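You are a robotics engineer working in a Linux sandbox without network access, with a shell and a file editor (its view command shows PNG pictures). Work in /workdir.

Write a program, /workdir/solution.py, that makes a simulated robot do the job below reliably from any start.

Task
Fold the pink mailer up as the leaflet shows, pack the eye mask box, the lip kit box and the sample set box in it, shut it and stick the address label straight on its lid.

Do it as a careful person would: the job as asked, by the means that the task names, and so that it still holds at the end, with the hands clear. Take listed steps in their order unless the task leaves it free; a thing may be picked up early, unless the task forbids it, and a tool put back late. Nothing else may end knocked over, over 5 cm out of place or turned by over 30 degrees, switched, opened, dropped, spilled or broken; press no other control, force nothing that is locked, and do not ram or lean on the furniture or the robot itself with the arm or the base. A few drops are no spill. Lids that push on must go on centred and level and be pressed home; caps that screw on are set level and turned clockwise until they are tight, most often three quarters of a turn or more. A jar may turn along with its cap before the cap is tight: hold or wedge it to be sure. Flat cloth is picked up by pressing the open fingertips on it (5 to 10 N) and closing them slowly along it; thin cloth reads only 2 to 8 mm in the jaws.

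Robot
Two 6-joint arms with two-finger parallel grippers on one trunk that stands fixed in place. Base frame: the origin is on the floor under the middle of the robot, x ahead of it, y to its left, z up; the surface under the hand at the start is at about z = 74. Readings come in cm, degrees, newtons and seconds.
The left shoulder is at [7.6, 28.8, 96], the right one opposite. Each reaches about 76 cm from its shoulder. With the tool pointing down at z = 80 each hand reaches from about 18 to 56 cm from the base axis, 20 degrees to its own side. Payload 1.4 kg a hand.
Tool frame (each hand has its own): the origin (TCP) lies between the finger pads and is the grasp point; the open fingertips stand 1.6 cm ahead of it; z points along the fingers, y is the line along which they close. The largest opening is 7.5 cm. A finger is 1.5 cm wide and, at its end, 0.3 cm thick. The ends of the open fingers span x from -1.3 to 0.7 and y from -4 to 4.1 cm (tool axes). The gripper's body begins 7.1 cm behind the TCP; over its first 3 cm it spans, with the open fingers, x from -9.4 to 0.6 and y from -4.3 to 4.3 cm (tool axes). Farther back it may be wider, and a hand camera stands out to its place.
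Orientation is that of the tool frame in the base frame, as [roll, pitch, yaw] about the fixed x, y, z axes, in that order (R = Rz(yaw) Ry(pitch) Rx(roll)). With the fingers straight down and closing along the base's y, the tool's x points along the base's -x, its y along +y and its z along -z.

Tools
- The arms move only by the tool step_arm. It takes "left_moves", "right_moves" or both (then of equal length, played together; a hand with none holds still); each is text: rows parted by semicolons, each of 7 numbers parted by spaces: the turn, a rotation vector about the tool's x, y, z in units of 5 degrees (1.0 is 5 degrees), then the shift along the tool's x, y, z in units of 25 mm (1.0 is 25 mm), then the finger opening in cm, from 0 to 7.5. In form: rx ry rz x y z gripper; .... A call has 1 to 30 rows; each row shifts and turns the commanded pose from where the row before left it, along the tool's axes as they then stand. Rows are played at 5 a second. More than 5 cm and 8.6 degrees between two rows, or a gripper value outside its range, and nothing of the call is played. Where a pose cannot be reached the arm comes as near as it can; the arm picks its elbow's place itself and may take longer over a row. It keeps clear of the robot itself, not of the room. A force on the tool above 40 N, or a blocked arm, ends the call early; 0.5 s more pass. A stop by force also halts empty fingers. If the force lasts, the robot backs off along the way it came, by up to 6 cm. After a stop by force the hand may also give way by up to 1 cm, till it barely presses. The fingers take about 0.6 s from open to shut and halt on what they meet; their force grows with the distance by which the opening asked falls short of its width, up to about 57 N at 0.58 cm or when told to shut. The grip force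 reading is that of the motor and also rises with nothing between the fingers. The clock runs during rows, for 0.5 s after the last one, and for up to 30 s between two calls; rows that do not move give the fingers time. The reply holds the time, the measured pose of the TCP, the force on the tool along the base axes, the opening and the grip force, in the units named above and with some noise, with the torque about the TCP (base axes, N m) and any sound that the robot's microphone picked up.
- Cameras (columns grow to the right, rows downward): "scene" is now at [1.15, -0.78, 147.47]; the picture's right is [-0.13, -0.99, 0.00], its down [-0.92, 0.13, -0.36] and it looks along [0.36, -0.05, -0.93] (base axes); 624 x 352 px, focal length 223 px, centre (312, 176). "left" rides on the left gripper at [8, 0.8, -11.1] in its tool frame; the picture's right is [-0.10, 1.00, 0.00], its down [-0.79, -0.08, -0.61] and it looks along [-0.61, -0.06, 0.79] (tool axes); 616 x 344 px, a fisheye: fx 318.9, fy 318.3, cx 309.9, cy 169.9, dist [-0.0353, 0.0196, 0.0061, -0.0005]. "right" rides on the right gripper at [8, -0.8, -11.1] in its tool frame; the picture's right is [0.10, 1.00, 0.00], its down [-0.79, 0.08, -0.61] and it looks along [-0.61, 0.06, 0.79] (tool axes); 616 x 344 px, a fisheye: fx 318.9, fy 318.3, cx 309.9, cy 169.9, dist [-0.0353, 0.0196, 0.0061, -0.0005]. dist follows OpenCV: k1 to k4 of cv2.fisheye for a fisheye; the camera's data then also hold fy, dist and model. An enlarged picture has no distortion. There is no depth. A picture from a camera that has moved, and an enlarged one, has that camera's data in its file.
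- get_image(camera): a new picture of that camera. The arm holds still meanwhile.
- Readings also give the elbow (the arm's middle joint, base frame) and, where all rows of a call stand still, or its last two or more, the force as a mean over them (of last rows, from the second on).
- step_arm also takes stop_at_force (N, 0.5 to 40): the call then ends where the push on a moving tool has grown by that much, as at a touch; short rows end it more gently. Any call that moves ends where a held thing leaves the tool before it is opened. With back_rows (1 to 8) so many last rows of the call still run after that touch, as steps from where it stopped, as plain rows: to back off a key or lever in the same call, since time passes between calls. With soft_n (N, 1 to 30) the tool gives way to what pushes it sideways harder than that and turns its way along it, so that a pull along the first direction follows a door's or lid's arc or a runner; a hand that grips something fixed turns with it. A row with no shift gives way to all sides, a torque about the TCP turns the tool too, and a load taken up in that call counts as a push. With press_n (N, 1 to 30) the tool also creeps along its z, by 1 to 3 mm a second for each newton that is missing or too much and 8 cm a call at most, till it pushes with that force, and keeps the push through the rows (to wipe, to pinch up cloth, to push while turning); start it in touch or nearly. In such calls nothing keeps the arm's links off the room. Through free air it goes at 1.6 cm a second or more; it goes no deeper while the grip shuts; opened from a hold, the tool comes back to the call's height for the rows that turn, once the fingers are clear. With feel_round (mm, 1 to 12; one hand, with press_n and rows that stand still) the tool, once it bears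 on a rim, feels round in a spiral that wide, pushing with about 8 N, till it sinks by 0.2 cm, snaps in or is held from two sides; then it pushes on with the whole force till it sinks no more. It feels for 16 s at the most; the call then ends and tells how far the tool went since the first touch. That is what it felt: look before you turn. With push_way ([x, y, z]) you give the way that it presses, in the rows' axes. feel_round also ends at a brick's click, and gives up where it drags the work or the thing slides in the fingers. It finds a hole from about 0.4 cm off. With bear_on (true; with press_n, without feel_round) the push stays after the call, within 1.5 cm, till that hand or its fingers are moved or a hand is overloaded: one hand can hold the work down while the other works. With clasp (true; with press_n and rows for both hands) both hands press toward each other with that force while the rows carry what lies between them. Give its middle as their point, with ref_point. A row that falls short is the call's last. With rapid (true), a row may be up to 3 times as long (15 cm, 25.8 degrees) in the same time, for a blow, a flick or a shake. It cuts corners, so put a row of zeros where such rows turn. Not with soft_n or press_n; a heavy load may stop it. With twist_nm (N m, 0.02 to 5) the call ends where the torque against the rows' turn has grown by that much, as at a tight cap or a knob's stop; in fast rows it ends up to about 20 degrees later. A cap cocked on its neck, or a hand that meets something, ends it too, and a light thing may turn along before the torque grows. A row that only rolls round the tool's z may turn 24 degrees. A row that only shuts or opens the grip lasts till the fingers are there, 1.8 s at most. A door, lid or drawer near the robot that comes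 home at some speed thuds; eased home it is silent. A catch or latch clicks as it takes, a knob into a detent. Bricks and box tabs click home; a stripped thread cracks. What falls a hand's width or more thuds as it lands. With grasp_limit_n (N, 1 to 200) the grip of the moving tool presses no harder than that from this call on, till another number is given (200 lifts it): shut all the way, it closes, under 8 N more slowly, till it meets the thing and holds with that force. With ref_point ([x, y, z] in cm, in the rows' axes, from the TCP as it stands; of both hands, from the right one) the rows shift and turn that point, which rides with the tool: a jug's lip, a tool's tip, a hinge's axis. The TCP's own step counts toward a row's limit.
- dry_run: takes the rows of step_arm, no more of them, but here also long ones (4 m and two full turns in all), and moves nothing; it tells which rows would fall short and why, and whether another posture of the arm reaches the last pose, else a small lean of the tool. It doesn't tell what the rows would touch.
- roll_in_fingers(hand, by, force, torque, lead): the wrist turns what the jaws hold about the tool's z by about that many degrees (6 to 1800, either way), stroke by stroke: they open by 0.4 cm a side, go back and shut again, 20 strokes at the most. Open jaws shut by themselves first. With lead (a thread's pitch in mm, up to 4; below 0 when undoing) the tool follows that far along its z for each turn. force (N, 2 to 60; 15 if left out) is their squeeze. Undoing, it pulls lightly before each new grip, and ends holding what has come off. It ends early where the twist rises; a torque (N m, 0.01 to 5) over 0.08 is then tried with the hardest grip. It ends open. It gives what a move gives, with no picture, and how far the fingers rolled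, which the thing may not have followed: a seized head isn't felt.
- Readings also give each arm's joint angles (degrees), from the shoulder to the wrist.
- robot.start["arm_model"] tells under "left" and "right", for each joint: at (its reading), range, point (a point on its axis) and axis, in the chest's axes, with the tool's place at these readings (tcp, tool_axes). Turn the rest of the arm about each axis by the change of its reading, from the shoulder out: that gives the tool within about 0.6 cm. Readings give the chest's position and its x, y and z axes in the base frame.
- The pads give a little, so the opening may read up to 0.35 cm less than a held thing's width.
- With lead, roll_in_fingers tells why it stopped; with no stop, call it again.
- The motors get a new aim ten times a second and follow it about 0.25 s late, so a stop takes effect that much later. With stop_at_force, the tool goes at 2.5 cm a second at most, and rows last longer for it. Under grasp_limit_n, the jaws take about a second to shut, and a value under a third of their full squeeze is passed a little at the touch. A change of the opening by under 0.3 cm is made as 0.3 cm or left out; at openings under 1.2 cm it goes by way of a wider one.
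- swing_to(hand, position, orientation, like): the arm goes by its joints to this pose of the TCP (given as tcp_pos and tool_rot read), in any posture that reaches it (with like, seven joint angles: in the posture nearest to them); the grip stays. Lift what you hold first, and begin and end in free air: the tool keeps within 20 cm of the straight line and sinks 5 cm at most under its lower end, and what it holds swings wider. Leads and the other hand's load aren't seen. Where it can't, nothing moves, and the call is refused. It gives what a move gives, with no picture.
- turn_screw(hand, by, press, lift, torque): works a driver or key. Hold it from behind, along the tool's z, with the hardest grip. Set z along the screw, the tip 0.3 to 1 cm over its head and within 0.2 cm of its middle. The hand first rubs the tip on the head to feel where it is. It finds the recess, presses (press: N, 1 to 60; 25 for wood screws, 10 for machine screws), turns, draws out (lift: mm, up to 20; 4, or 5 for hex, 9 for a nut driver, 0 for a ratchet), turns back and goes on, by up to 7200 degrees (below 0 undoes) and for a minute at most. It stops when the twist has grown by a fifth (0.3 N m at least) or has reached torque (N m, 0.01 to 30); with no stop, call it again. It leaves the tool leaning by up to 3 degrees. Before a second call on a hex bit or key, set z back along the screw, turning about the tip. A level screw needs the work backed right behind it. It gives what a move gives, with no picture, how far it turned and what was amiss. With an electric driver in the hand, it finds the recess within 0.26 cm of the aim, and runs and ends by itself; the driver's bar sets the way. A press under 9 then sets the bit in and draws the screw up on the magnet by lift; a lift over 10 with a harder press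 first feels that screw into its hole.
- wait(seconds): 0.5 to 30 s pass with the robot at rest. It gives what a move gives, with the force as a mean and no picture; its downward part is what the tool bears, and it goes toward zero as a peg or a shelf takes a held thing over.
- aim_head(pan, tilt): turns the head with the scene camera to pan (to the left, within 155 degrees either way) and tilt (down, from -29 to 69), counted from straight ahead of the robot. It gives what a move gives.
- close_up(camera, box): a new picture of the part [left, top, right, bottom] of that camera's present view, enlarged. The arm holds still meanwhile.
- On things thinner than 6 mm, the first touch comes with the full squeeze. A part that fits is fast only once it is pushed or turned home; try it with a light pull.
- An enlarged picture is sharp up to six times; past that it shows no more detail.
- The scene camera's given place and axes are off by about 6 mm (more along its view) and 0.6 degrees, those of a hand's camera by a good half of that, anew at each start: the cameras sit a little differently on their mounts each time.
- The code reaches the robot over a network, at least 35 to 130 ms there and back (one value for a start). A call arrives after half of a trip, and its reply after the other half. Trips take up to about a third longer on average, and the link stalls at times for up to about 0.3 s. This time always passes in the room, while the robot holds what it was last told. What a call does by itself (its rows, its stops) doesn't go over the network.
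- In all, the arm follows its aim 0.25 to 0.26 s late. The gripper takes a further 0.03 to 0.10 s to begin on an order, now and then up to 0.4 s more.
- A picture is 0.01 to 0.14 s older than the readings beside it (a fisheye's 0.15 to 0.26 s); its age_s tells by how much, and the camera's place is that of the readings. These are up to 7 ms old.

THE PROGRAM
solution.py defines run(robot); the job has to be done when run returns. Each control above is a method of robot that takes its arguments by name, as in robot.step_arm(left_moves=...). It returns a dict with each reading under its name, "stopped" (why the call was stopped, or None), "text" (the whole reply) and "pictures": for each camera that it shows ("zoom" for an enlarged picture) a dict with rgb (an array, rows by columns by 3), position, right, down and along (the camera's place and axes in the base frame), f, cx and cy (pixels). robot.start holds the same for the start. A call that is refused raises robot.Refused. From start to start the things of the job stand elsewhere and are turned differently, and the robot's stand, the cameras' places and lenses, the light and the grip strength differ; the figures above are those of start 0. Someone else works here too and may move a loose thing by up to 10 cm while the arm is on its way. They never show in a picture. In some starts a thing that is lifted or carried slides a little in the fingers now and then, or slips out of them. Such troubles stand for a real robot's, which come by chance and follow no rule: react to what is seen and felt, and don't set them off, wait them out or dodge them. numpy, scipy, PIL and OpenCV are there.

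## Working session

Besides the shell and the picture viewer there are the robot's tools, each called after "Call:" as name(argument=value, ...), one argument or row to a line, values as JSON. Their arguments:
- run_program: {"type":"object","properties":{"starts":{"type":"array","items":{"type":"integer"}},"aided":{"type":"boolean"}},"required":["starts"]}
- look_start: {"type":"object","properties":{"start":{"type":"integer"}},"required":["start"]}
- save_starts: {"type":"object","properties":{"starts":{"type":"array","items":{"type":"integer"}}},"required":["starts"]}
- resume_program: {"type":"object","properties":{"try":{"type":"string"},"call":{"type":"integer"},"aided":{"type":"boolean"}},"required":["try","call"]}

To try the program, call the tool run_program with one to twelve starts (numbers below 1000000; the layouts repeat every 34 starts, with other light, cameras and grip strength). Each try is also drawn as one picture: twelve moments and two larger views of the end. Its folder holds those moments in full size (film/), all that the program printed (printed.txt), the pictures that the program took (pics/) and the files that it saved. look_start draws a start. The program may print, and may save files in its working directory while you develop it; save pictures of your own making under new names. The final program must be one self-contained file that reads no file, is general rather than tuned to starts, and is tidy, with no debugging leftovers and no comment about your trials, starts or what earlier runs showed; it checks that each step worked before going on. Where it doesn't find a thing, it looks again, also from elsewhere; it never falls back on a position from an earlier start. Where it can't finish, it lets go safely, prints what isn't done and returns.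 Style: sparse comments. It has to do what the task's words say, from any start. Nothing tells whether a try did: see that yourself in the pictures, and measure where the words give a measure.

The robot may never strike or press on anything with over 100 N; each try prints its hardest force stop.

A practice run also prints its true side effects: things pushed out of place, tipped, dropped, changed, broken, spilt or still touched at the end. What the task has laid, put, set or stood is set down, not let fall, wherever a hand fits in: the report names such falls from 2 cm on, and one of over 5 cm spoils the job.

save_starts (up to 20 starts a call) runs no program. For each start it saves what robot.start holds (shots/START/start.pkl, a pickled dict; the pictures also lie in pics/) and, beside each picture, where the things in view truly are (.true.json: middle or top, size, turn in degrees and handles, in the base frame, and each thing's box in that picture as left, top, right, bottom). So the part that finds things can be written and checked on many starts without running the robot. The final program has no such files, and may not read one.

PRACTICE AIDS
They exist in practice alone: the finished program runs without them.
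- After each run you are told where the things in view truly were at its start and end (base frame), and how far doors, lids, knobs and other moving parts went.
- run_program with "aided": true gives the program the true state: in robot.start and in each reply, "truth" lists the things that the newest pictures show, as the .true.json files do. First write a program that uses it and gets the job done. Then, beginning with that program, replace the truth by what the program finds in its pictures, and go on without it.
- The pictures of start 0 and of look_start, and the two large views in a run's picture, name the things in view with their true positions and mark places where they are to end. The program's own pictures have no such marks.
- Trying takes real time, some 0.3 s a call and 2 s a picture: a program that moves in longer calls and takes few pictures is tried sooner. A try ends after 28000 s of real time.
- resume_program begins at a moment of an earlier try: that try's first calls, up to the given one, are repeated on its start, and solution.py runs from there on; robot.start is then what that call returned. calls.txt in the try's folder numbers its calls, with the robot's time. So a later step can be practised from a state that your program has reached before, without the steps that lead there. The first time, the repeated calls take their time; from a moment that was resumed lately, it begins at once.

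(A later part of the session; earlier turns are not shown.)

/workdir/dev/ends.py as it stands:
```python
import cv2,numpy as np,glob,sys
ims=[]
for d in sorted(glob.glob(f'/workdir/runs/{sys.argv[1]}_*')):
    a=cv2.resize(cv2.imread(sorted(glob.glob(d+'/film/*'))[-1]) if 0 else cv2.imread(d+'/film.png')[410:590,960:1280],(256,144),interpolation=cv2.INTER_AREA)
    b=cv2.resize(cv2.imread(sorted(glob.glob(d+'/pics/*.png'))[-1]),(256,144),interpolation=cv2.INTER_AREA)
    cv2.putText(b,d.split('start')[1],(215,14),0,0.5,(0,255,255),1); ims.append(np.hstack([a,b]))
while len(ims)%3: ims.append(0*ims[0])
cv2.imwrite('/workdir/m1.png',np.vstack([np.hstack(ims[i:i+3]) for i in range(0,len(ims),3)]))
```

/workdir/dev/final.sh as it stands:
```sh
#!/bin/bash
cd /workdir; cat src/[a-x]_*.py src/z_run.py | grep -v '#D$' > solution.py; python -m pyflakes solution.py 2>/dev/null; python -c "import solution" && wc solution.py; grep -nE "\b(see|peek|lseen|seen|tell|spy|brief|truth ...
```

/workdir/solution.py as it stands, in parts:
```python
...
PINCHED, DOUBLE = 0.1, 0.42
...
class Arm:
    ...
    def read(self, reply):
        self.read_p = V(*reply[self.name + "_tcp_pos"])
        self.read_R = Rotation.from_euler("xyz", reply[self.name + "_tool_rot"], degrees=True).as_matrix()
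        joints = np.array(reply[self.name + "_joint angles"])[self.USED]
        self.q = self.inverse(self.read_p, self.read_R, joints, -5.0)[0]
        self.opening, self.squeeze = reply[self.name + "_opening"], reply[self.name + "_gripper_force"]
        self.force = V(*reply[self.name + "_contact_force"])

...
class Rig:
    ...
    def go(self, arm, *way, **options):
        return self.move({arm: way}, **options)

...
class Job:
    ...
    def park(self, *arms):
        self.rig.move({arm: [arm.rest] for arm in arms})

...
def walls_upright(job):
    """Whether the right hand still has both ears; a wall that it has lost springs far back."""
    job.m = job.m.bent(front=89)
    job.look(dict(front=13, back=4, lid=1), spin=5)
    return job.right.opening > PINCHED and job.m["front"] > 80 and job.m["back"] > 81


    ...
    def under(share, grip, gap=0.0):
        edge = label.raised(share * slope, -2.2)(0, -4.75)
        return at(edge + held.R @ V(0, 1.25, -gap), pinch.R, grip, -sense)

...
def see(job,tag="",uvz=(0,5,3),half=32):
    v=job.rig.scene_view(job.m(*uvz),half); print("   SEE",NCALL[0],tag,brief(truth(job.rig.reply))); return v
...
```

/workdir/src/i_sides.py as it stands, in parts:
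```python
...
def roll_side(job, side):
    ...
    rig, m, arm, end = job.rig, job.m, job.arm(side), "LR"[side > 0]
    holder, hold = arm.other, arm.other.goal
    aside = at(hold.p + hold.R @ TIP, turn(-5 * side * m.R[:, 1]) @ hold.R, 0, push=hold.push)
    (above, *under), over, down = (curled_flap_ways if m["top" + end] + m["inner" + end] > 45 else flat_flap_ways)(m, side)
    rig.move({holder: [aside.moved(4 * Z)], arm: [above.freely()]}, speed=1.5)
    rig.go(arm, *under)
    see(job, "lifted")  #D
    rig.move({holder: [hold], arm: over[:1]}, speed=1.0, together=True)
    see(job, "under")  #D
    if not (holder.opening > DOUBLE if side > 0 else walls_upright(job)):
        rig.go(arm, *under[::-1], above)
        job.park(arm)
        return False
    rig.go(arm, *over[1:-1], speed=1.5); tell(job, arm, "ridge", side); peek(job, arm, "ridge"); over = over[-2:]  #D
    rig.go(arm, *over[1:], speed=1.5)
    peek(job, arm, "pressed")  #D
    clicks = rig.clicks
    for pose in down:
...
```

```bash
cd /workdir && cp dev/src_145/i_sides.py src/i_sides.py && python - <<'E'
p='src/i_sides.py'; s=open(p).read()
s=s.replace('''    see(job, "under")  #D
''','''    # The other hand's pinch may slip in the lift, and a flap that has once been bent stays curled.
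    if not (holder.opening > DOUBLE if side > 0 else walls_upright(job)):
        rig.go(arm, *under[::-1], above)
        job.park(arm)
        return False
''')
open(p,'w').write(s)
E
bash dev/final.sh; diff dev/final_145.py solution.py; awk 'length>120' solution.py | wc -l; python -m py_compile solution.py && cp solution.py dev/final_156.py && rm -rf dev/src_156 && cp -r src dev/src_156
```

```text
  2529  15137 118323 solution.py
2024a2025,2029
>     # The other hand's pinch may slip in the lift, and a flap that has once been bent stays curled.
>     if not (holder.opening > DOUBLE if side > 0 else walls_upright(job)):
>         rig.go(arm, *under[::-1], above)
>         job.park(arm)
>         return False
0
```

Call:
run_program(
  starts=[297,298,299,300,301,302,303,304,305,306,307],
)

```text
start 297: the program ran to its end; ended at 676 s after 309 calls; force stops 0; side effects: none; picture: runs/156_start297/film.png
truly, at the start (base frame, cm): pink mailer middle [37.6, 11.8, 74.1], turned -115.0 degrees; eye mask box middle [31.1, -30.2, 74.8], turned -85.0 degrees; pink mailer inside top [38.0, 11.6, 74.3], turned -115.0 degrees; lip kit box middle [62.5, -11.7, 74.8], turned -166.0 degrees; sample set box middle [42.3, -23.9, 74.8], turned -168.0 degrees; address label middle [31.8, 45.8, 81.5], turned -105.0 degrees; pink mailer front wall middle [29.4, 15.5, 74.1], turned to 0.0 degrees (shut 90.0, open 0.0); pink mailer right front ear middle [24.7, 4.9, 74.1], turned to -0.0 degrees (shut 90.0, open 0.0); pink mailer right inner wall middle [29.5, -5.9, 74.1], turned to 0.0 degrees (shut 90.0, open 0.0); pink mailer right outer wall middle [32.4, 0.4, 74.1], turned to -0.0 degrees (shut 90.0, open 0.0); pink mailer right wall top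 middle [30.9, -2.8, 74.1], turned to 0.0 degrees (shut 90.0, open 0.0); pink mailer left front ear middle [34.3, 26.1, 74.1], turned to -0.0 degrees (shut 90.0, open 0.0); pink mailer back wall middle [45.8, 8.0, 74.1], turned to -0.0 degrees (shut 90.0, open 0.0); pink mailer left outer wall middle [42.8, 23.1, 74.1], turned to -0.0 degrees (shut 90.0, open 0.0); pink mailer right back ear middle [40.9, -2.5, 74.1], turned to 0.0 degrees (shut 90.0, open 0.0); pink mailer left wall top middle [44.3, 26.3, 74.1], turned to 0.0 degrees (shut 90.0, open 0.0)
truly, at the end (base frame, cm): pink mailer middle [46.4, -0.5, 74.1], turned -100.0 degrees; address label middle [45.9, -2.3, 80.4], turned -100.0 degrees; label feeder middle [35.2, 44.9, 77.7], turned -105.0 degrees; pink mailer right wall top middle [44.9, -9.4, 80.5], turned to 80.8 degrees (shut 90.0, open 0.0)
truly, parts that move: pink mailer front wall turns from 90 (shut) to 0 (open) degrees: 0 at the start, 0 to 89.8 on the way, 89.4 at the end; pink mailer right front ear turns from 90 (shut) to 0 (open) degrees: -0 at the start, -0 to 172 on the way, 89.5 at the end; pink mailer right inner wall turns from 90 (shut) to 0 (open) degrees: 0 at the start, 0 to 106.9 on the way, 98.5 at the end; pink mailer right outer wall turns from 90 (shut) to 0 (open) degrees: -0 at the start, -4 to 90.4 on the way, 89.6 at the end; pink mailer right wall top turns from 90 (shut) to 0 (open) degrees: 0 at the start, 0 to 99.4 on the way, 80.8 at the end; pink mailer left front ear turns from 90 (shut) to 0 (open) degrees: -0 at the start, -0 to 154.3 on the way, 89.5 at the end; pink mailer back wall turns from 90 (shut) to 0 (open) degrees: -0 at the start, -0.7 to 136.9 on the way, 91 at the end; pink mailer left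 outer wall turns from 90 (shut) to 0 (open) degrees: -0 at the start, -0 to 90.4 on the way, 89.6 at the end
The mailer is folded, packed, shut and labelled.

start 298: the program ran to its end; ended at 612 s after 288 calls; force stops 0; side effects: none; picture: runs/156_start298/film.png
truly, at the start (base frame, cm): pink mailer middle [39.6, -3.3, 74.1], turned -104.0 degrees; eye mask box middle [54.1, -31.5, 74.8], turned 105.0 degrees; pink mailer inside top [40.0, -3.4, 74.3], turned -104.0 degrees; lip kit box middle [41.9, -44.3, 74.8], turned -42.0 degrees; sample set box middle [27.4, -35.2, 74.8], turned -44.0 degrees; address label middle [35.0, 40.5, 81.5], turned -58.0 degrees; label feeder middle [38.0, 42.4, 77.7], turned -58.0 degrees; pink mailer right inner wall middle [34.9, -22.2, 74.1], turned to 0.0 degrees (shut 90.0, open 0.0); pink mailer right wall top middle [35.7, -18.8, 74.1], turned to 0.0 degrees (shut 90.0, open 0.0); pink mailer right outer wall middle [36.5, -15.5, 74.1], turned to -0.0 degrees (shut 90.0, open 0.0); pink mailer right front ear middle [28.1, -12.4, 74.1], turned to -0.0 degrees (shut 90.0, open 0.0); pink mailer right back ear middle [45.4, -16.8, 74.1], turned to 0.0 degrees (shut 90.0, open 0.0); pink mailer front wall middle [30.8, -1.1, 74.1], turned to 0.0 degrees (shut 90.0, open 0.0); pink mailer right lid wing middle [54.5, -17.9, 74.1], turned to 0.0 degrees (shut 90.0, open 0.0); pink mailer back wall middle [48.4, -5.5, 74.1], turned to -0.0 degrees (shut 90.0, open 0.0); mailer leaflet middle [61.0, 38.4, 87.3], turned -92.0 degrees
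truly, at the end (base frame, cm): pink mailer middle [43.6, 6.5, 74.1], turned -79.0 degrees; address label middle [43.9, 4.8, 80.4], turned -79.0 degrees; label feeder middle [38.0, 42.4, 77.7], turned -58.0 degrees; pink mailer left wall top middle [41.9, 15.4, 80.5], turned to 81.7 degrees (shut 90.0, open 0.0); pink mailer left front ear middle [38.7, 14.8, 77.2], turned to 89.7 degrees (shut 90.0, open 0.0); pink mailer left outer wall middle [41.9, 15.7, 77.3], turned to 89.6 degrees (shut 90.0, open 0.0); pink mailer left inner wall middle [42.0, 15.0, 77.4], turned to 97.6 degrees (shut 90.0, open 0.0); mailer leaflet middle [61.0, 38.4, 87.3], turned -92.0 degrees; pink mailer left lid wing middle [42.3, 14.1, 77.9], turned to 103.1 degrees (shut 90.0, open 0.0)
truly, parts that move: pink mailer right inner wall turns from 90 (shut) to 0 (open) degrees: 0 at the start, 0 to 108.1 on the way, 98.8 at the end; pink mailer right wall top turns from 90 (shut) to 0 (open) degrees: 0 at the start, 0 to 99 on the way, 80.5 at the end; pink mailer right outer wall turns from 90 (shut) to 0 (open) degrees: -0 at the start, -4.2 to 90.4 on the way, 89.6 at the end; pink mailer right front ear turns from 90 (shut) to 0 (open) degrees: -0 at the start, -0 to 172 on the way, 89.5 at the end; pink mailer right back ear turns from 90 (shut) to 0 (open) degrees: 0 at the start, 0 to 153.1 on the way, 89.5 at the end; pink mailer front wall turns from 90 (shut) to 0 (open) degrees: 0 at the start, 0 to 89.6 on the way, 89.3 at the end; pink mailer right lid wing turns from 90 (shut) to 0 (open) degrees: 0 at the start, -20.9 to 172 on the way, 103.3 at the end; pink mailer back wall turns from 90 (shut) to 0 (open) degrees: -0 at the start, -1 to 136.9 on the way, 91.1 at the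 end
The mailer is folded, packed, shut and labelled.

start 299: the program ran to its end; ended at 707 s after 332 calls; force stops 0; side effects: none; picture: runs/156_start299/film.png
truly, at the start (base frame, cm): pink mailer middle [38.1, 15.7, 74.1], turned -99.0 degrees; eye mask box middle [48.9, -7.0, 74.8], turned -161.0 degrees; pink mailer inside top [38.5, 15.7, 74.3], turned -99.0 degrees; lip kit box middle [31.8, -20.2, 74.8], turned -113.0 degrees; sample set box middle [61.5, -25.6, 74.8], turned 148.0 degrees; address label middle [37.5, 50.2, 81.5], turned -101.0 degrees; pink mailer left front ear middle [31.0, 28.6, 74.1], turned to -0.0 degrees (shut 90.0, open 0.0); pink mailer front wall middle [29.1, 17.1, 74.1], turned to 0.0 degrees (shut 90.0, open 0.0); pink mailer left outer wall middle [40.0, 28.1, 74.1], turned to -0.0 degrees (shut 90.0, open 0.0); pink mailer left wall top middle [40.5, 31.5, 74.1], turned to 0.0 degrees (shut 90.0, open 0.0); pink mailer left inner wall middle [41.0, 34.9, 74.1], turned to 0.0 degrees (shut 90.0, open 0.0); pink mailer left back ear middle [48.6, 25.8, 74.1], turned to 0.0 degrees (shut 90.0, open 0.0); pink mailer back wall middle [47.0, 14.3, 74.1], turned to -0.0 degrees (shut 90.0, open 0.0); pink mailer right front ear middle [27.5, 5.6, 74.1], turned to -0.0 degrees (shut 90.0, open 0.0); pink mailer right outer wall middle [36.2, 3.4, 74.1], turned to -0.0 degrees (shut 90.0, open 0.0); pink mailer right wall top middle [35.6, -0.1, 74.1], turned to 0.0 degrees (shut 90.0, open 0.0)
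truly, at the end (base frame, cm): pink mailer middle [46.7, 0.3, 74.1], turned -97.0 degrees; address label middle [46.1, -1.8, 80.4], turned -97.0 degrees; label feeder middle [40.9, 49.5, 77.7], turned -101.0 degrees; pink mailer right wall top middle [45.5, -8.7, 80.5], turned to 81.1 degrees (shut 90.0, open 0.0)
truly, parts that move: pink mailer left front ear turns from 90 (shut) to 0 (open) degrees: -0 at the start, -0 to 163.4 on the way, 90 at the end; pink mailer front wall turns from 90 (shut) to 0 (open) degrees: 0 at the start, 0 to 89.6 on the way, 89.4 at the end; pink mailer left outer wall turns from 90 (shut) to 0 (open) degrees: -0 at the start, -0 to 90.6 on the way, 89.7 at the end; pink mailer left wall top turns from 90 (shut) to 0 (open) degrees: 0 at the start, 0 to 89.2 on the way, 79.9 at the end; pink mailer left inner wall turns from 90 (shut) to 0 (open) degrees: 0 at the start, 0 to 105.4 on the way, 99.4 at the end; pink mailer left back ear turns from 90 (shut) to 0 (open) degrees: 0 at the start, -1.2 to 168.2 on the way, 89.7 at the end; pink mailer back wall turns from 90 (shut) to 0 (open) degrees: -0 at the start, -0.4 to 137.6 on the way, 91 at the end; pink mailer right front ear turns from 90 (shut) to 0 (open) degrees: -0 at the start, -0 to 172 on the way, 89.6 at the end
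The mailer is folded, packed, shut and labelled.

start 300: the program ran to its end; ended at 682 s after 326 calls; force stops 0; side effects: none; picture: runs/156_start300/film.png
truly, at the start (base frame, cm): pink mailer middle [37.3, -2.6, 74.1], turned -146.0 degrees; eye mask box middle [25.1, -34.1, 74.8], turned 165.0 degrees; pink mailer inside top [37.5, -3.0, 74.3], turned -146.0 degrees; lip kit box middle [43.0, -38.0, 74.8], turned -53.0 degrees; sample set box middle [34.6, -33.6, 74.8], turned -89.0 degrees; address label middle [27.3, 39.9, 81.5], turned -120.0 degrees; pink mailer front wall middle [32.2, 4.9, 74.1], turned to 0.0 degrees (shut 90.0, open 0.0); pink mailer right front ear middle [22.6, -1.7, 74.1], turned to -0.0 degrees (shut 90.0, open 0.0); pink mailer right outer wall middle [26.9, -9.6, 74.1], turned to -0.0 degrees (shut 90.0, open 0.0); pink mailer left front ear middle [41.9, 11.2, 74.1], turned to -0.0 degrees (shut 90.0, open 0.0); pink mailer right wall top middle [24.0, -11.5, 74.1], turned to 0.0 degrees (shut 90.0, open 0.0); pink mailer right inner wall middle [21.1, -13.5, 74.1], turned to 0.0 degrees (shut 90.0, open 0.0); pink mailer right lid wing middle [38.5, -23.5, 74.1], turned to 0.0 degrees (shut 90.0, open 0.0); pink mailer right back ear middle [32.6, -16.5, 74.1], turned to 0.0 degrees (shut 90.0, open 0.0); pink mailer left outer wall middle [47.6, 4.3, 74.1], turned to -0.0 degrees (shut 90.0, open 0.0); pink mailer back wall middle [42.3, -10.2, 74.1], turned to -0.0 degrees (shut 90.0, open 0.0)
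truly, at the end (base frame, cm): pink mailer middle [42.5, -2.1, 74.1], turned -95.0 degrees; address label middle [41.8, -4.1, 80.4], turned -95.0 degrees; label feeder middle [30.4, 38.1, 77.7], turned -120.0 degrees; mailer leaflet middle [56.4, 40.4, 87.3], turned -85.0 degrees; pink mailer right wall top middle [41.7, -11.0, 80.5], turned to 81.4 degrees (shut 90.0, open 0.0); pink mailer right front ear middle [38.4, -10.7, 77.2], turned to 89.5 degrees (shut 90.0, open 0.0); pink mailer right outer wall middle [41.6, -11.4, 77.3], turned to 89.6 degrees (shut 90.0, open 0.0); pink mailer right inner wall middle [41.7, -10.7, 77.5], turned to 97.9 degrees (shut 90.0, open 0.0); pink mailer right lid wing middle [41.9, -9.7, 77.9], turned to 103.1 degrees (shut 90.0, open 0.0)
truly, parts that move: pink mailer front wall turns from 90 (shut) to 0 (open) degrees: 0 at the start, 0 to 90.8 on the way, 89.4 at the end; pink mailer right front ear turns from 90 (shut) to 0 (open) degrees: -0 at the start, -0 to 172 on the way, 89.5 at the end; pink mailer right outer wall turns from 90 (shut) to 0 (open) degrees: -0 at the start, -0.2 to 90.4 on the way, 89.6 at the end; pink mailer left front ear turns from 90 (shut) to 0 (open) degrees: -0 at the start, -0 to 144.2 on the way, 89.5 at the end; pink mailer right wall top turns from 90 (shut) to 0 (open) degrees: 0 at the start, 0 to 99.4 on the way, 81.4 at the end; pink mailer right inner wall turns from 90 (shut) to 0 (open) degrees: 0 at the start, 0 to 107.7 on the way, 97.9 at the end; pink mailer right lid wing turns from 90 (shut) to 0 (open) degrees: 0 at the start, -13.3 to 172 on the way, 103.1 at the end; pink mailer right back ear turns from 90 (shut) to 0 (open) degrees: 0 at the start, -0.8 to 145.8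 on the way, 89.5 at the end
The mailer is folded, packed, shut and labelled.

start 301: the program ran to its end; ended at 767 s after 356 calls; force stops 0; side effects: none; picture: runs/156_start301/film.png
truly, at the start (base frame, cm): pink mailer middle [28.2, 21.7, 74.1], turned -104.0 degrees; eye mask box middle [25.2, -15.1, 74.8], turned -15.0 degrees; pink mailer inside top [28.6, 21.6, 74.3], turned -104.0 degrees; lip kit box middle [52.2, -25.3, 74.8], turned 41.0 degrees; sample set box middle [41.1, -11.9, 74.8], turned -42.0 degrees; address label middle [28.0, 56.1, 81.5], turned -119.0 degrees; pink mailer right inner wall middle [23.4, 2.9, 74.1], turned to 0.0 degrees (shut 90.0, open 0.0); pink mailer right wall top middle [24.3, 6.2, 74.1], turned to 0.0 degrees (shut 90.0, open 0.0); pink mailer right outer wall middle [25.1, 9.6, 74.1], turned to -0.0 degrees (shut 90.0, open 0.0); pink mailer right back ear middle [34.0, 8.2, 74.1], turned to 0.0 degrees (shut 90.0, open 0.0); pink mailer back wall middle [37.0, 19.5, 74.1], turned to -0.0 degrees (shut 90.0, open 0.0); pink mailer left outer wall middle [31.2, 33.8, 74.1], turned to -0.0 degrees (shut 90.0, open 0.0); pink mailer left back ear middle [39.7, 30.8, 74.1], turned to 0.0 degrees (shut 90.0, open 0.0); pink mailer front wall middle [19.4, 23.9, 74.1], turned to 0.0 degrees (shut 90.0, open 0.0); pink mailer right front ear middle [16.7, 12.6, 74.1], turned to -0.0 degrees (shut 90.0, open 0.0); pink mailer left wall top middle [32.1, 37.2, 74.1], turned to 0.0 degrees (shut 90.0, open 0.0)
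truly, at the end (base frame, cm): pink mailer middle [45.7, -0.4, 74.1], turned -108.0 degrees; address label middle [44.8, -2.3, 80.4], turned -107.0 degrees; label feeder middle [31.1, 54.4, 77.7], turned -120.0 degrees; mailer leaflet middle [55.5, 55.8, 87.3], turned -93.0 degrees; pink mailer right wall top middle [42.9, -9.0, 80.5], turned to 83.2 degrees (shut 90.0, open 0.0)
truly, parts that move: pink mailer right inner wall turns from 90 (shut) to 0 (open) degrees: 0 at the start, 0 to 111.1 on the way, 96.1 at the end; pink mailer right wall top turns from 90 (shut) to 0 (open) degrees: 0 at the start, 0 to 98.7 on the way, 83.2 at the end; pink mailer right outer wall turns from 90 (shut) to 0 (open) degrees: -0 at the start, -2.9 to 90.4 on the way, 89.6 at the end; pink mailer right back ear turns from 90 (shut) to 0 (open) degrees: 0 at the start, -0.5 to 147.9 on the way, 89.5 at the end; pink mailer back wall turns from 90 (shut) to 0 (open) degrees: -0 at the start, -0.3 to 137.6 on the way, 90.8 at the end; pink mailer left outer wall turns from 90 (shut) to 0 (open) degrees: -0 at the start, -0 to 90.6 on the way, 90.4 at the end; pink mailer left back ear turns from 90 (shut) to 0 (open) degrees: 0 at the start, -1.2 to 162.3 on the way, 90.8 at the end; pink mailer front wall turns from 90 (shut) to 0 (open) degrees: 0 at the start, 0 to 89.5 on the way, 89.5 at the end
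The mailer is folded, packed, shut and labelled.

start 302: the program ran to its end; ended at 666 s after 319 calls; force stops 0; side effects: none; picture: runs/156_start302/film.png
truly, at the start (base frame, cm): pink mailer middle [39.9, 2.8, 74.1], turned -101.0 degrees; eye mask box middle [63.2, -18.2, 74.8], turned 13.0 degrees; pink mailer inside top [40.3, 2.7, 74.3], turned -101.0 degrees; lip kit box middle [62.4, -37.7, 74.8], turned 35.0 degrees; sample set box middle [52.5, -30.5, 74.8], turned -93.0 degrees; address label middle [48.7, 35.8, 81.5], turned -64.0 degrees; pink mailer right inner wall middle [36.1, -16.3, 74.1], turned to 0.0 degrees (shut 90.0, open 0.0); pink mailer right wall top middle [36.8, -12.9, 74.1], turned to 0.0 degrees (shut 90.0, open 0.0); pink mailer right outer wall middle [37.4, -9.5, 74.1], turned to -0.0 degrees (shut 90.0, open 0.0); pink mailer right back ear middle [46.4, -10.4, 74.1], turned to 0.0 degrees (shut 90.0, open 0.0); pink mailer right front ear middle [28.9, -6.9, 74.1], turned to -0.0 degrees (shut 90.0, open 0.0); label feeder middle [51.9, 37.4, 77.7], turned -64.0 degrees; pink mailer right lid wing middle [55.5, -11.1, 74.1], turned to 0.0 degrees (shut 90.0, open 0.0); pink mailer left inner wall middle [43.7, 21.8, 74.1], turned to 0.0 degrees (shut 90.0, open 0.0); pink mailer back wall middle [48.8, 1.0, 74.1], turned to -0.0 degrees (shut 90.0, open 0.0); pink mailer left front ear middle [33.4, 15.9, 74.1], turned to -0.0 degrees (shut 90.0, open 0.0)
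truly, at the end (base frame, cm): pink mailer middle [42.9, 6.7, 74.1], turned -79.0 degrees; address label middle [43.3, 5.1, 80.4], turned -78.0 degrees; label feeder middle [51.9, 37.4, 77.7], turned -64.0 degrees; pink mailer left wall top middle [41.1, 15.5, 80.5], turned to 83.7 degrees (shut 90.0, open 0.0); pink mailer left outer wall middle [41.0, 15.8, 77.3], turned to 89.6 degrees (shut 90.0, open 0.0); pink mailer left inner wall middle [41.2, 15.1, 77.4], turned to 95.6 degrees (shut 90.0, open 0.0); pink mailer left lid wing middle [41.4, 14.2, 77.9], turned to 103.1 degrees (shut 90.0, open 0.0)
truly, parts that move: pink mailer right inner wall turns from 90 (shut) to 0 (open) degrees: 0 at the start, 0 to 103.6 on the way, 98.6 at the end; pink mailer right wall top turns from 90 (shut) to 0 (open) degrees: 0 at the start, 0 to 98.6 on the way, 80.6 at the end; pink mailer right outer wall turns from 90 (shut) to 0 (open) degrees: -0 at the start, -2.2 to 90.4 on the way, 89.6 at the end; pink mailer right back ear turns from 90 (shut) to 0 (open) degrees: 0 at the start, -0.1 to 149.7 on the way, 89.5 at the end; pink mailer right front ear turns from 90 (shut) to 0 (open) degrees: -0 at the start, -0 to 172 on the way, 89.5 at the end; pink mailer right lid wing turns from 90 (shut) to 0 (open) degrees: 0 at the start, -25.4 to 172 on the way, 103.3 at the end; pink mailer left inner wall turns from 90 (shut) to 0 (open) degrees: 0 at the start, 0 to 109.8 on the way, 95.6 at the end; pink mailer back wall turns from 90 (shut) to 0 (open) degrees: -0 at the start, -1.2 to 137.2 on the way, 90.9 at the end
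The mailer is folded, packed, shut and labelled.

start 303: the program ran to its end; ended at 650 s after 304 calls; force stops 0; side effects: none; picture: runs/156_start303/film.png
truly, at the start (base frame, cm): pink mailer middle [32.4, -7.0, 74.1], turned -84.0 degrees; eye mask box middle [27.3, -35.6, 74.8], turned -41.0 degrees; pink mailer inside top [32.8, -6.9, 74.3], turned -84.0 degrees; lip kit box middle [55.2, -40.9, 74.8], turned -113.0 degrees; sample set box middle [58.7, -26.2, 74.8], turned 40.0 degrees; address label middle [28.3, 40.9, 81.5], turned -98.0 degrees; pink mailer left front ear middle [22.4, 3.7, 74.1], turned to -0.0 degrees (shut 90.0, open 0.0); pink mailer left outer wall middle [31.2, 5.5, 74.1], turned to -0.0 degrees (shut 90.0, open 0.0); pink mailer right inner wall middle [34.4, -26.3, 74.1], turned to 0.0 degrees (shut 90.0, open 0.0); pink mailer left wall top middle [30.8, 9.0, 74.1], turned to 0.0 degrees (shut 90.0, open 0.0); pink mailer right wall top middle [34.0, -22.9, 74.1], turned to 0.0 degrees (shut 90.0, open 0.0); pink mailer left inner wall middle [30.5, 12.4, 74.1], turned to 0.0 degrees (shut 90.0, open 0.0); pink mailer front wall middle [23.5, -7.9, 74.1], turned to 0.0 degrees (shut 90.0, open 0.0); pink mailer right outer wall middle [33.7, -19.4, 74.1], turned to -0.0 degrees (shut 90.0, open 0.0); pink mailer left back ear middle [40.2, 5.5, 74.1], turned to 0.0 degrees (shut 90.0, open 0.0); pink mailer right back ear middle [42.5, -17.6, 74.1], turned to 0.0 degrees (shut 90.0, open 0.0)
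truly, at the end (base frame, cm): pink mailer middle [41.8, -1.5, 74.1], turned -96.0 degrees; address label middle [41.5, -3.4, 80.4], turned -95.0 degrees; label feeder middle [31.8, 40.4, 77.7], turned -98.0 degrees; mailer leaflet middle [55.4, 40.0, 87.3], turned -93.0 degrees; pink mailer right wall top middle [40.9, -10.5, 80.5], turned to 84.0 degrees (shut 90.0, open 0.0); pink mailer right front ear middle [37.6, -10.2, 77.2], turned to 89.5 degrees (shut 90.0, open 0.0); pink mailer right outer wall middle [40.9, -10.8, 77.3], turned to 89.6 degrees (shut 90.0, open 0.0); pink mailer right inner wall middle [40.9, -10.1, 77.4], turned to 95.3 degrees (shut 90.0, open 0.0); pink mailer right lid wing middle [41.1, -9.2, 77.9], turned to 103.0 degrees (shut 90.0, open 0.0)
truly, parts that move: pink mailer left front ear turns from 90 (shut) to 0 (open) degrees: -0 at the start, -0 to 166.4 on the way, 89.7 at the end; pink mailer left outer wall turns from 90 (shut) to 0 (open) degrees: -0 at the start, -0 to 90.6 on the way, 89.6 at the end; pink mailer right inner wall turns from 90 (shut) to 0 (open) degrees: 0 at the start, 0 to 97.7 on the way, 95.3 at the end; pink mailer left wall top turns from 90 (shut) to 0 (open) degrees: 0 at the start, 0 to 98.6 on the way, 85.6 at the end; pink mailer right wall top turns from 90 (shut) to 0 (open) degrees: 0 at the start, 0 to 99.5 on the way, 84 at the end; pink mailer left inner wall turns from 90 (shut) to 0 (open) degrees: 0 at the start, 0 to 97.8 on the way, 93.7 at the end; pink mailer front wall turns from 90 (shut) to 0 (open) degrees: 0 at the start, 0 to 89.5 on the way, 89.4 at the end; pink mailer right outer wall turns from 90 (shut) to 0 (open) degrees: -0 at the start, -6.2 to 90.4 on the way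, 89.6 at the end
The mailer is folded, packed, shut and labelled.

start 304: the program ran to its end; ended at 663 s after 314 calls; force stops 0; side effects: none; picture: runs/156_start304/film.png
truly, at the start (base frame, cm): pink mailer middle [38.5, -10.3, 74.1], turned 4.0 degrees; eye mask box middle [30.5, -40.9, 74.8], turned 5.0 degrees; pink mailer inside top [38.5, -9.9, 74.3], turned 4.0 degrees; lip kit box middle [49.1, -29.9, 74.8], turned -54.0 degrees; sample set box middle [35.2, -30.5, 74.8], turned 167.0 degrees; address label middle [31.6, 38.2, 81.5], turned -90.0 degrees; label feeder middle [35.1, 38.2, 77.7], turned -90.0 degrees; pink mailer front wall middle [39.1, -19.3, 74.1], turned to 0.0 degrees (shut 90.0, open 0.0); pink mailer left front ear middle [27.5, -20.0, 74.1], turned to -0.0 degrees (shut 90.0, open 0.0); pink mailer right front ear middle [50.7, -18.4, 74.1], turned to -0.0 degrees (shut 90.0, open 0.0); pink mailer left outer wall middle [26.0, -11.2, 74.1], turned to -0.0 degrees (shut 90.0, open 0.0); pink mailer left wall top middle [22.6, -11.4, 74.1], turned to 0.0 degrees (shut 90.0, open 0.0); mailer leaflet middle [58.4, 41.2, 87.3], turned -90.0 degrees; pink mailer left inner wall middle [19.1, -11.7, 74.1], turned to 0.0 degrees (shut 90.0, open 0.0); pink mailer tuck flap middle [36.6, 16.1, 74.1], turned to -0.0 degrees (shut 90.0, open 0.0); pink mailer right outer wall middle [51.0, -9.4, 74.1], turned to -0.0 degrees (shut 90.0, open 0.0)
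truly, at the end (base frame, cm): pink mailer middle [43.1, 5.8, 74.1], turned -80.0 degrees; address label middle [43.9, 4.4, 80.4], turned -78.0 degrees; label feeder middle [35.1, 38.2, 77.7], turned -90.0 degrees; pink mailer left wall top middle [41.5, 14.7, 80.5], turned to 81.6 degrees (shut 90.0, open 0.0); mailer leaflet middle [58.4, 44.3, 87.3], turned -90.0 degrees; pink mailer left front ear middle [38.3, 14.1, 77.2], turned to 89.5 degrees (shut 90.0, open 0.0); pink mailer left outer wall middle [41.5, 15.0, 77.3], turned to 89.6 degrees (shut 90.0, open 0.0); pink mailer left inner wall middle [41.6, 14.3, 77.4], turned to 97.6 degrees (shut 90.0, open 0.0); pink mailer left lid wing middle [41.8, 13.3, 77.9], turned to 103.1 degrees (shut 90.0, open 0.0)
truly, parts that move: pink mailer front wall turns from 90 (shut) to 0 (open) degrees: 0 at the start, 0 to 89.8 on the way, 89.4 at the end; pink mailer left front ear turns from 90 (shut) to 0 (open) degrees: -0 at the start, -0 to 152 on the way, 89.5 at the end; pink mailer right front ear turns from 90 (shut) to 0 (open) degrees: -0 at the start, -0 to 171.9 on the way, 89.5 at the end; pink mailer left outer wall turns from 90 (shut) to 0 (open) degrees: -0 at the start, -0 to 90.4 on the way, 89.6 at the end; pink mailer left wall top turns from 90 (shut) to 0 (open) degrees: 0 at the start, 0 to 98.6 on the way, 81.6 at the end; pink mailer left inner wall turns from 90 (shut) to 0 (open) degrees: 0 at the start, 0 to 104.7 on the way, 97.6 at the end; pink mailer tuck flap turns from 90 (shut) to 0 (open) degrees: -0 at the start, -0 to 114.6 on the way, 88.3 at the end; pink mailer right outer wall turns from 90 (shut) to 0 (open) degrees: -0 at the start, -2 to 90.4 on the way, 89.6 at the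 end
The mailer is folded, packed, shut and labelled.

start 305: the program ran to its end; ended at 653 s after 302 calls; force stops 0; side effects: none; picture: runs/156_start305/film.png
truly, at the start (base frame, cm): pink mailer middle [36.3, 11.3, 74.1], turned -106.0 degrees; eye mask box middle [59.8, -13.4, 74.8], turned -96.0 degrees; pink mailer inside top [36.7, 11.2, 74.3], turned -106.0 degrees; lip kit box middle [27.4, -38.9, 74.8], turned -107.0 degrees; sample set box middle [32.1, -27.4, 74.8], turned 175.0 degrees; address label middle [29.3, 39.5, 81.5], turned -58.0 degrees; pink mailer front wall middle [27.7, 13.9, 74.1], turned to 0.0 degrees (shut 90.0, open 0.0); pink mailer right inner wall middle [30.9, -7.3, 74.1], turned to 0.0 degrees (shut 90.0, open 0.0); pink mailer right wall top middle [31.8, -4.0, 74.1], turned to 0.0 degrees (shut 90.0, open 0.0); pink mailer right front ear middle [24.5, 2.7, 74.1], turned to -0.0 degrees (shut 90.0, open 0.0); pink mailer right outer wall middle [32.8, -0.7, 74.1], turned to -0.0 degrees (shut 90.0, open 0.0); pink mailer left front ear middle [31.0, 25.0, 74.1], turned to -0.0 degrees (shut 90.0, open 0.0); pink mailer right back ear middle [41.6, -2.3, 74.1], turned to 0.0 degrees (shut 90.0, open 0.0); pink mailer back wall middle [45.0, 8.8, 74.1], turned to -0.0 degrees (shut 90.0, open 0.0); pink mailer left outer wall middle [39.8, 23.3, 74.1], turned to -0.0 degrees (shut 90.0, open 0.0); pink mailer left wall top middle [40.8, 26.7, 74.1], turned to 0.0 degrees (shut 90.0, open 0.0)
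truly, at the end (base frame, cm): pink mailer middle [43.3, 6.9, 74.1], turned -82.0 degrees; address label middle [43.7, 5.1, 80.4], turned -82.0 degrees; label feeder middle [32.3, 41.3, 77.7], turned -58.0 degrees; pink mailer left wall top middle [42.0, 15.9, 80.5], turned to 82.3 degrees (shut 90.0, open 0.0); mailer leaflet middle [58.9, 45.2, 87.3], turned -95.0 degrees; pink mailer left outer wall middle [42.0, 16.2, 77.3], turned to 89.6 degrees (shut 90.0, open 0.0); pink mailer left inner wall middle [42.1, 15.5, 77.4], turned to 97.0 degrees (shut 90.0, open 0.0); pink mailer left lid wing middle [42.3, 14.6, 77.9], turned to 103.1 degrees (shut 90.0, open 0.0)
truly, parts that move: pink mailer front wall turns from 90 (shut) to 0 (open) degrees: 0 at the start, 0 to 89.5 on the way, 89.4 at the end; pink mailer right inner wall turns from 90 (shut) to 0 (open) degrees: 0 at the start, 0 to 109.9 on the way, 97 at the end; pink mailer right wall top turns from 90 (shut) to 0 (open) degrees: 0 at the start, 0 to 98.3 on the way, 82.2 at the end; pink mailer right front ear turns from 90 (shut) to 0 (open) degrees: -0 at the start, -0 to 172 on the way, 89.5 at the end; pink mailer right outer wall turns from 90 (shut) to 0 (open) degrees: -0 at the start, -2.6 to 90.4 on the way, 89.6 at the end; pink mailer left front ear turns from 90 (shut) to 0 (open) degrees: -0 at the start, -0 to 166.7 on the way, 89.6 at the end; pink mailer right back ear turns from 90 (shut) to 0 (open) degrees: 0 at the start, -0.5 to 146.7 on the way, 89.5 at the end; pink mailer back wall turns from 90 (shut) to 0 (open) degrees: -0 at the start, -1.1 to 137.4 on the way, 91 at the end
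The mailer is folded, packed, shut and labelled.

start 306: the program ran to its end; ended at 725 s after 350 calls; force stops 0; side effects: none; picture: runs/156_start306/film.png
truly, at the start (base frame, cm): pink mailer middle [30.8, 7.3, 74.1], turned -103.0 degrees; eye mask box middle [32.4, -26.6, 74.8], turned 145.0 degrees; pink mailer inside top [31.2, 7.2, 74.3], turned -103.0 degrees; lip kit box middle [26.0, -43.5, 74.8], turned -168.0 degrees; sample set box middle [51.3, -22.8, 74.8], turned -83.0 degrees; address label middle [21.4, 38.8, 81.5], turned -83.0 degrees; pink mailer back wall middle [39.7, 5.3, 74.1], turned to -0.0 degrees (shut 90.0, open 0.0); pink mailer left outer wall middle [33.5, 19.5, 74.1], turned to -0.0 degrees (shut 90.0, open 0.0); pink mailer front wall middle [22.0, 9.2, 74.1], turned to 0.0 degrees (shut 90.0, open 0.0); pink mailer left back ear middle [42.1, 16.7, 74.1], turned to 0.0 degrees (shut 90.0, open 0.0); pink mailer left front ear middle [24.7, 20.6, 74.1], turned to -0.0 degrees (shut 90.0, open 0.0); pink mailer left wall top middle [34.3, 22.9, 74.1], turned to 0.0 degrees (shut 90.0, open 0.0); pink mailer right outer wall middle [28.1, -4.9, 74.1], turned to -0.0 degrees (shut 90.0, open 0.0); pink mailer left inner wall middle [35.0, 26.2, 74.1], turned to 0.0 degrees (shut 90.0, open 0.0); pink mailer right back ear middle [37.0, -6.0, 74.1], turned to 0.0 degrees (shut 90.0, open 0.0); pink mailer right front ear middle [19.6, -2.1, 74.1], turned to -0.0 degrees (shut 90.0, open 0.0)
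truly, at the end (base frame, cm): pink mailer middle [45.6, -0.1, 74.1], turned -97.0 degrees; address label middle [45.1, -2.1, 80.4], turned -97.0 degrees; label feeder middle [24.9, 38.8, 77.7], turned -86.0 degrees; mailer leaflet middle [58.4, 41.2, 87.3], turned -90.0 degrees; pink mailer right wall top middle [44.6, -9.0, 80.5], turned to 81.5 degrees (shut 90.0, open 0.0)
truly, parts that move: pink mailer back wall turns from 90 (shut) to 0 (open) degrees: -0 at the start, -1 to 137.1 on the way, 90.8 at the end; pink mailer left outer wall turns from 90 (shut) to 0 (open) degrees: -0 at the start, -0 to 90.4 on the way, 89.6 at the end; pink mailer front wall turns from 90 (shut) to 0 (open) degrees: 0 at the start, 0 to 89.5 on the way, 89.4 at the end; pink mailer left back ear turns from 90 (shut) to 0 (open) degrees: 0 at the start, -1.1 to 154.4 on the way, 89.5 at the end; pink mailer left front ear turns from 90 (shut) to 0 (open) degrees: -0 at the start, -0 to 167.8 on the way, 89.8 at the end; pink mailer left wall top turns from 90 (shut) to 0 (open) degrees: 0 at the start, 0 to 98.1 on the way, 83 at the end; pink mailer right outer wall turns from 90 (shut) to 0 (open) degrees: -0 at the start, -3.8 to 90.4 on the way, 89.6 at the end; pink mailer left inner wall turns from 90 (shut) to 0 (open) degrees: 0 at the start, 0 to 105.6 on the way, 96.3 at the end
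The mailer is folded, packed, shut and labelled.

start 307: the program ran to its end; ended at 647 s after 296 calls; force stops 0; side effects: none; picture: runs/156_start307/film.png
truly, at the start (base frame, cm): pink mailer middle [44.4, 11.6, 74.1], turned -94.0 degrees; eye mask box middle [35.6, -21.2, 74.8], turned -5.0 degrees; pink mailer inside top [44.8, 11.5, 74.3], turned -94.0 degrees; lip kit box middle [52.6, -33.5, 74.8], turned 164.0 degrees; sample set box middle [53.6, -12.2, 74.8], turned -136.0 degrees; address label middle [38.1, 45.4, 81.5], turned -112.0 degrees; pink mailer left front ear middle [36.4, 23.8, 74.1], turned to -0.0 degrees (shut 90.0, open 0.0); pink mailer front wall middle [35.4, 12.3, 74.1], turned to 0.0 degrees (shut 90.0, open 0.0); pink mailer left outer wall middle [45.4, 24.0, 74.1], turned to -0.0 degrees (shut 90.0, open 0.0); pink mailer right inner wall middle [42.9, -7.8, 74.1], turned to 0.0 degrees (shut 90.0, open 0.0); pink mailer left wall top middle [45.7, 27.5, 74.1], turned to 0.0 degrees (shut 90.0, open 0.0); pink mailer right front ear middle [34.7, 0.7, 74.1], turned to -0.0 degrees (shut 90.0, open 0.0); pink mailer right wall top middle [43.2, -4.4, 74.1], turned to 0.0 degrees (shut 90.0, open 0.0); pink mailer left inner wall middle [45.9, 30.9, 74.1], turned to 0.0 degrees (shut 90.0, open 0.0); pink mailer right outer wall middle [43.5, -0.9, 74.1], turned to -0.0 degrees (shut 90.0, open 0.0); pink mailer left back ear middle [54.2, 22.5, 74.1], turned to 0.0 degrees (shut 90.0, open 0.0)
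truly, at the end (base frame, cm): pink mailer middle [46.1, 0.2, 74.1], turned -99.0 degrees; address label middle [45.6, -1.8, 80.4], turned -98.0 degrees; label feeder middle [41.4, 44.0, 77.7], turned -112.0 degrees; mailer leaflet middle [62.6, 51.8, 87.3], turned -88.0 degrees; pink mailer right wall top middle [44.8, -8.7, 80.5], turned to 81.2 degrees (shut 90.0, open 0.0)
truly, parts that move: pink mailer left front ear turns from 90 (shut) to 0 (open) degrees: -0 at the start, -0 to 168.6 on the way, 89.9 at the end; pink mailer front wall turns from 90 (shut) to 0 (open) degrees: 0 at the start, 0 to 89.8 on the way, 89.4 at the end; pink mailer left outer wall turns from 90 (shut) to 0 (open) degrees: -0 at the start, -0 to 90.7 on the way, 89.7 at the end; pink mailer right inner wall turns from 90 (shut) to 0 (open) degrees: 0 at the start, 0 to 107.2 on the way, 98.1 at the end; pink mailer left wall top turns from 90 (shut) to 0 (open) degrees: 0 at the start, 0 to 87.1 on the way, 78.6 at the end; pink mailer right front ear turns from 90 (shut) to 0 (open) degrees: -0 at the start, -0 to 172 on the way, 89.7 at the end; pink mailer right wall top turns from 90 (shut) to 0 (open) degrees: 0 at the start, 0 to 99.2 on the way, 81.2 at the end; pink mailer left inner wall turns from 90 (shut) to 0 (open) degrees: 0 at the start, 0 to 111.2 on the way, 100.6 at the end
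The mailer is folded, packed, shut and labelled.
```

```bash
cd /workdir && python dev/ends.py 156 && cp m1.png m156.png
```

```text
(no output)
```

View /workdir/m156.png

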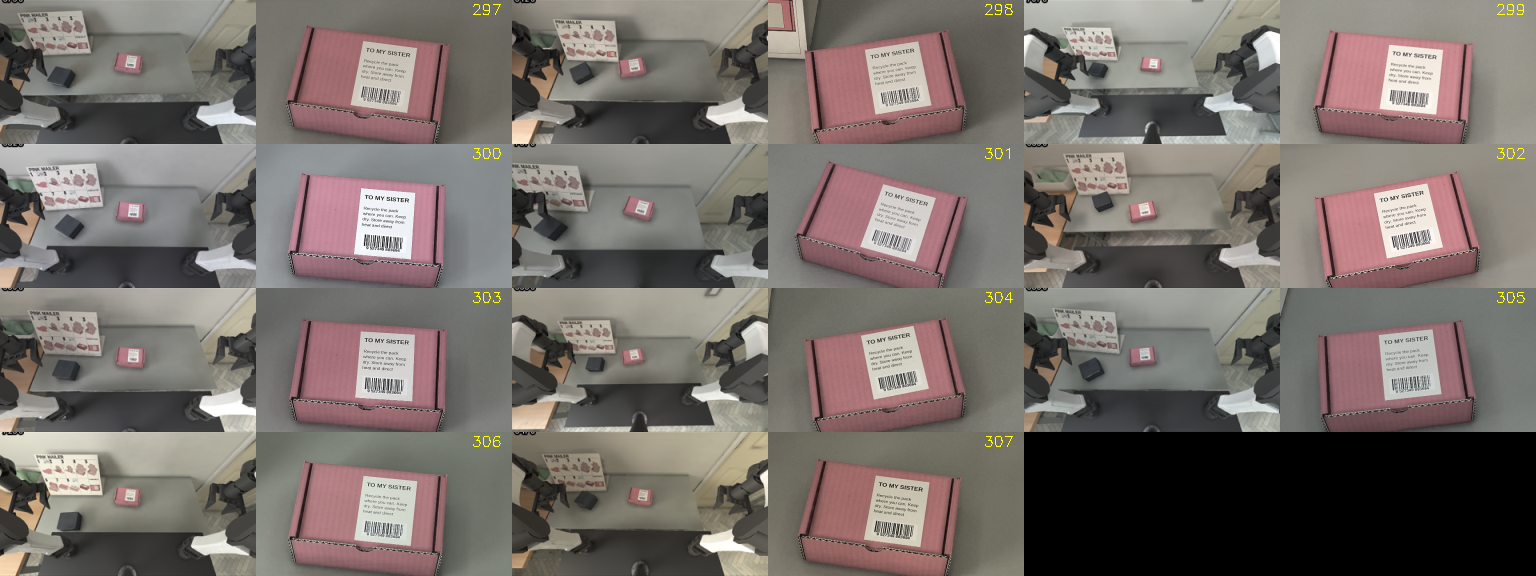

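```bash
cd /workdir && cmp solution.py dev/final_156.py && echo same && wc solution.py && ls | tail -20
```

```text
same
  2529  15137 118323 solution.py
__pycache__
dev
m1.png
m146.png
m147.png
m156.png
m2.png
m3.png
pics
runs
shots
solution.py
src
start0
```

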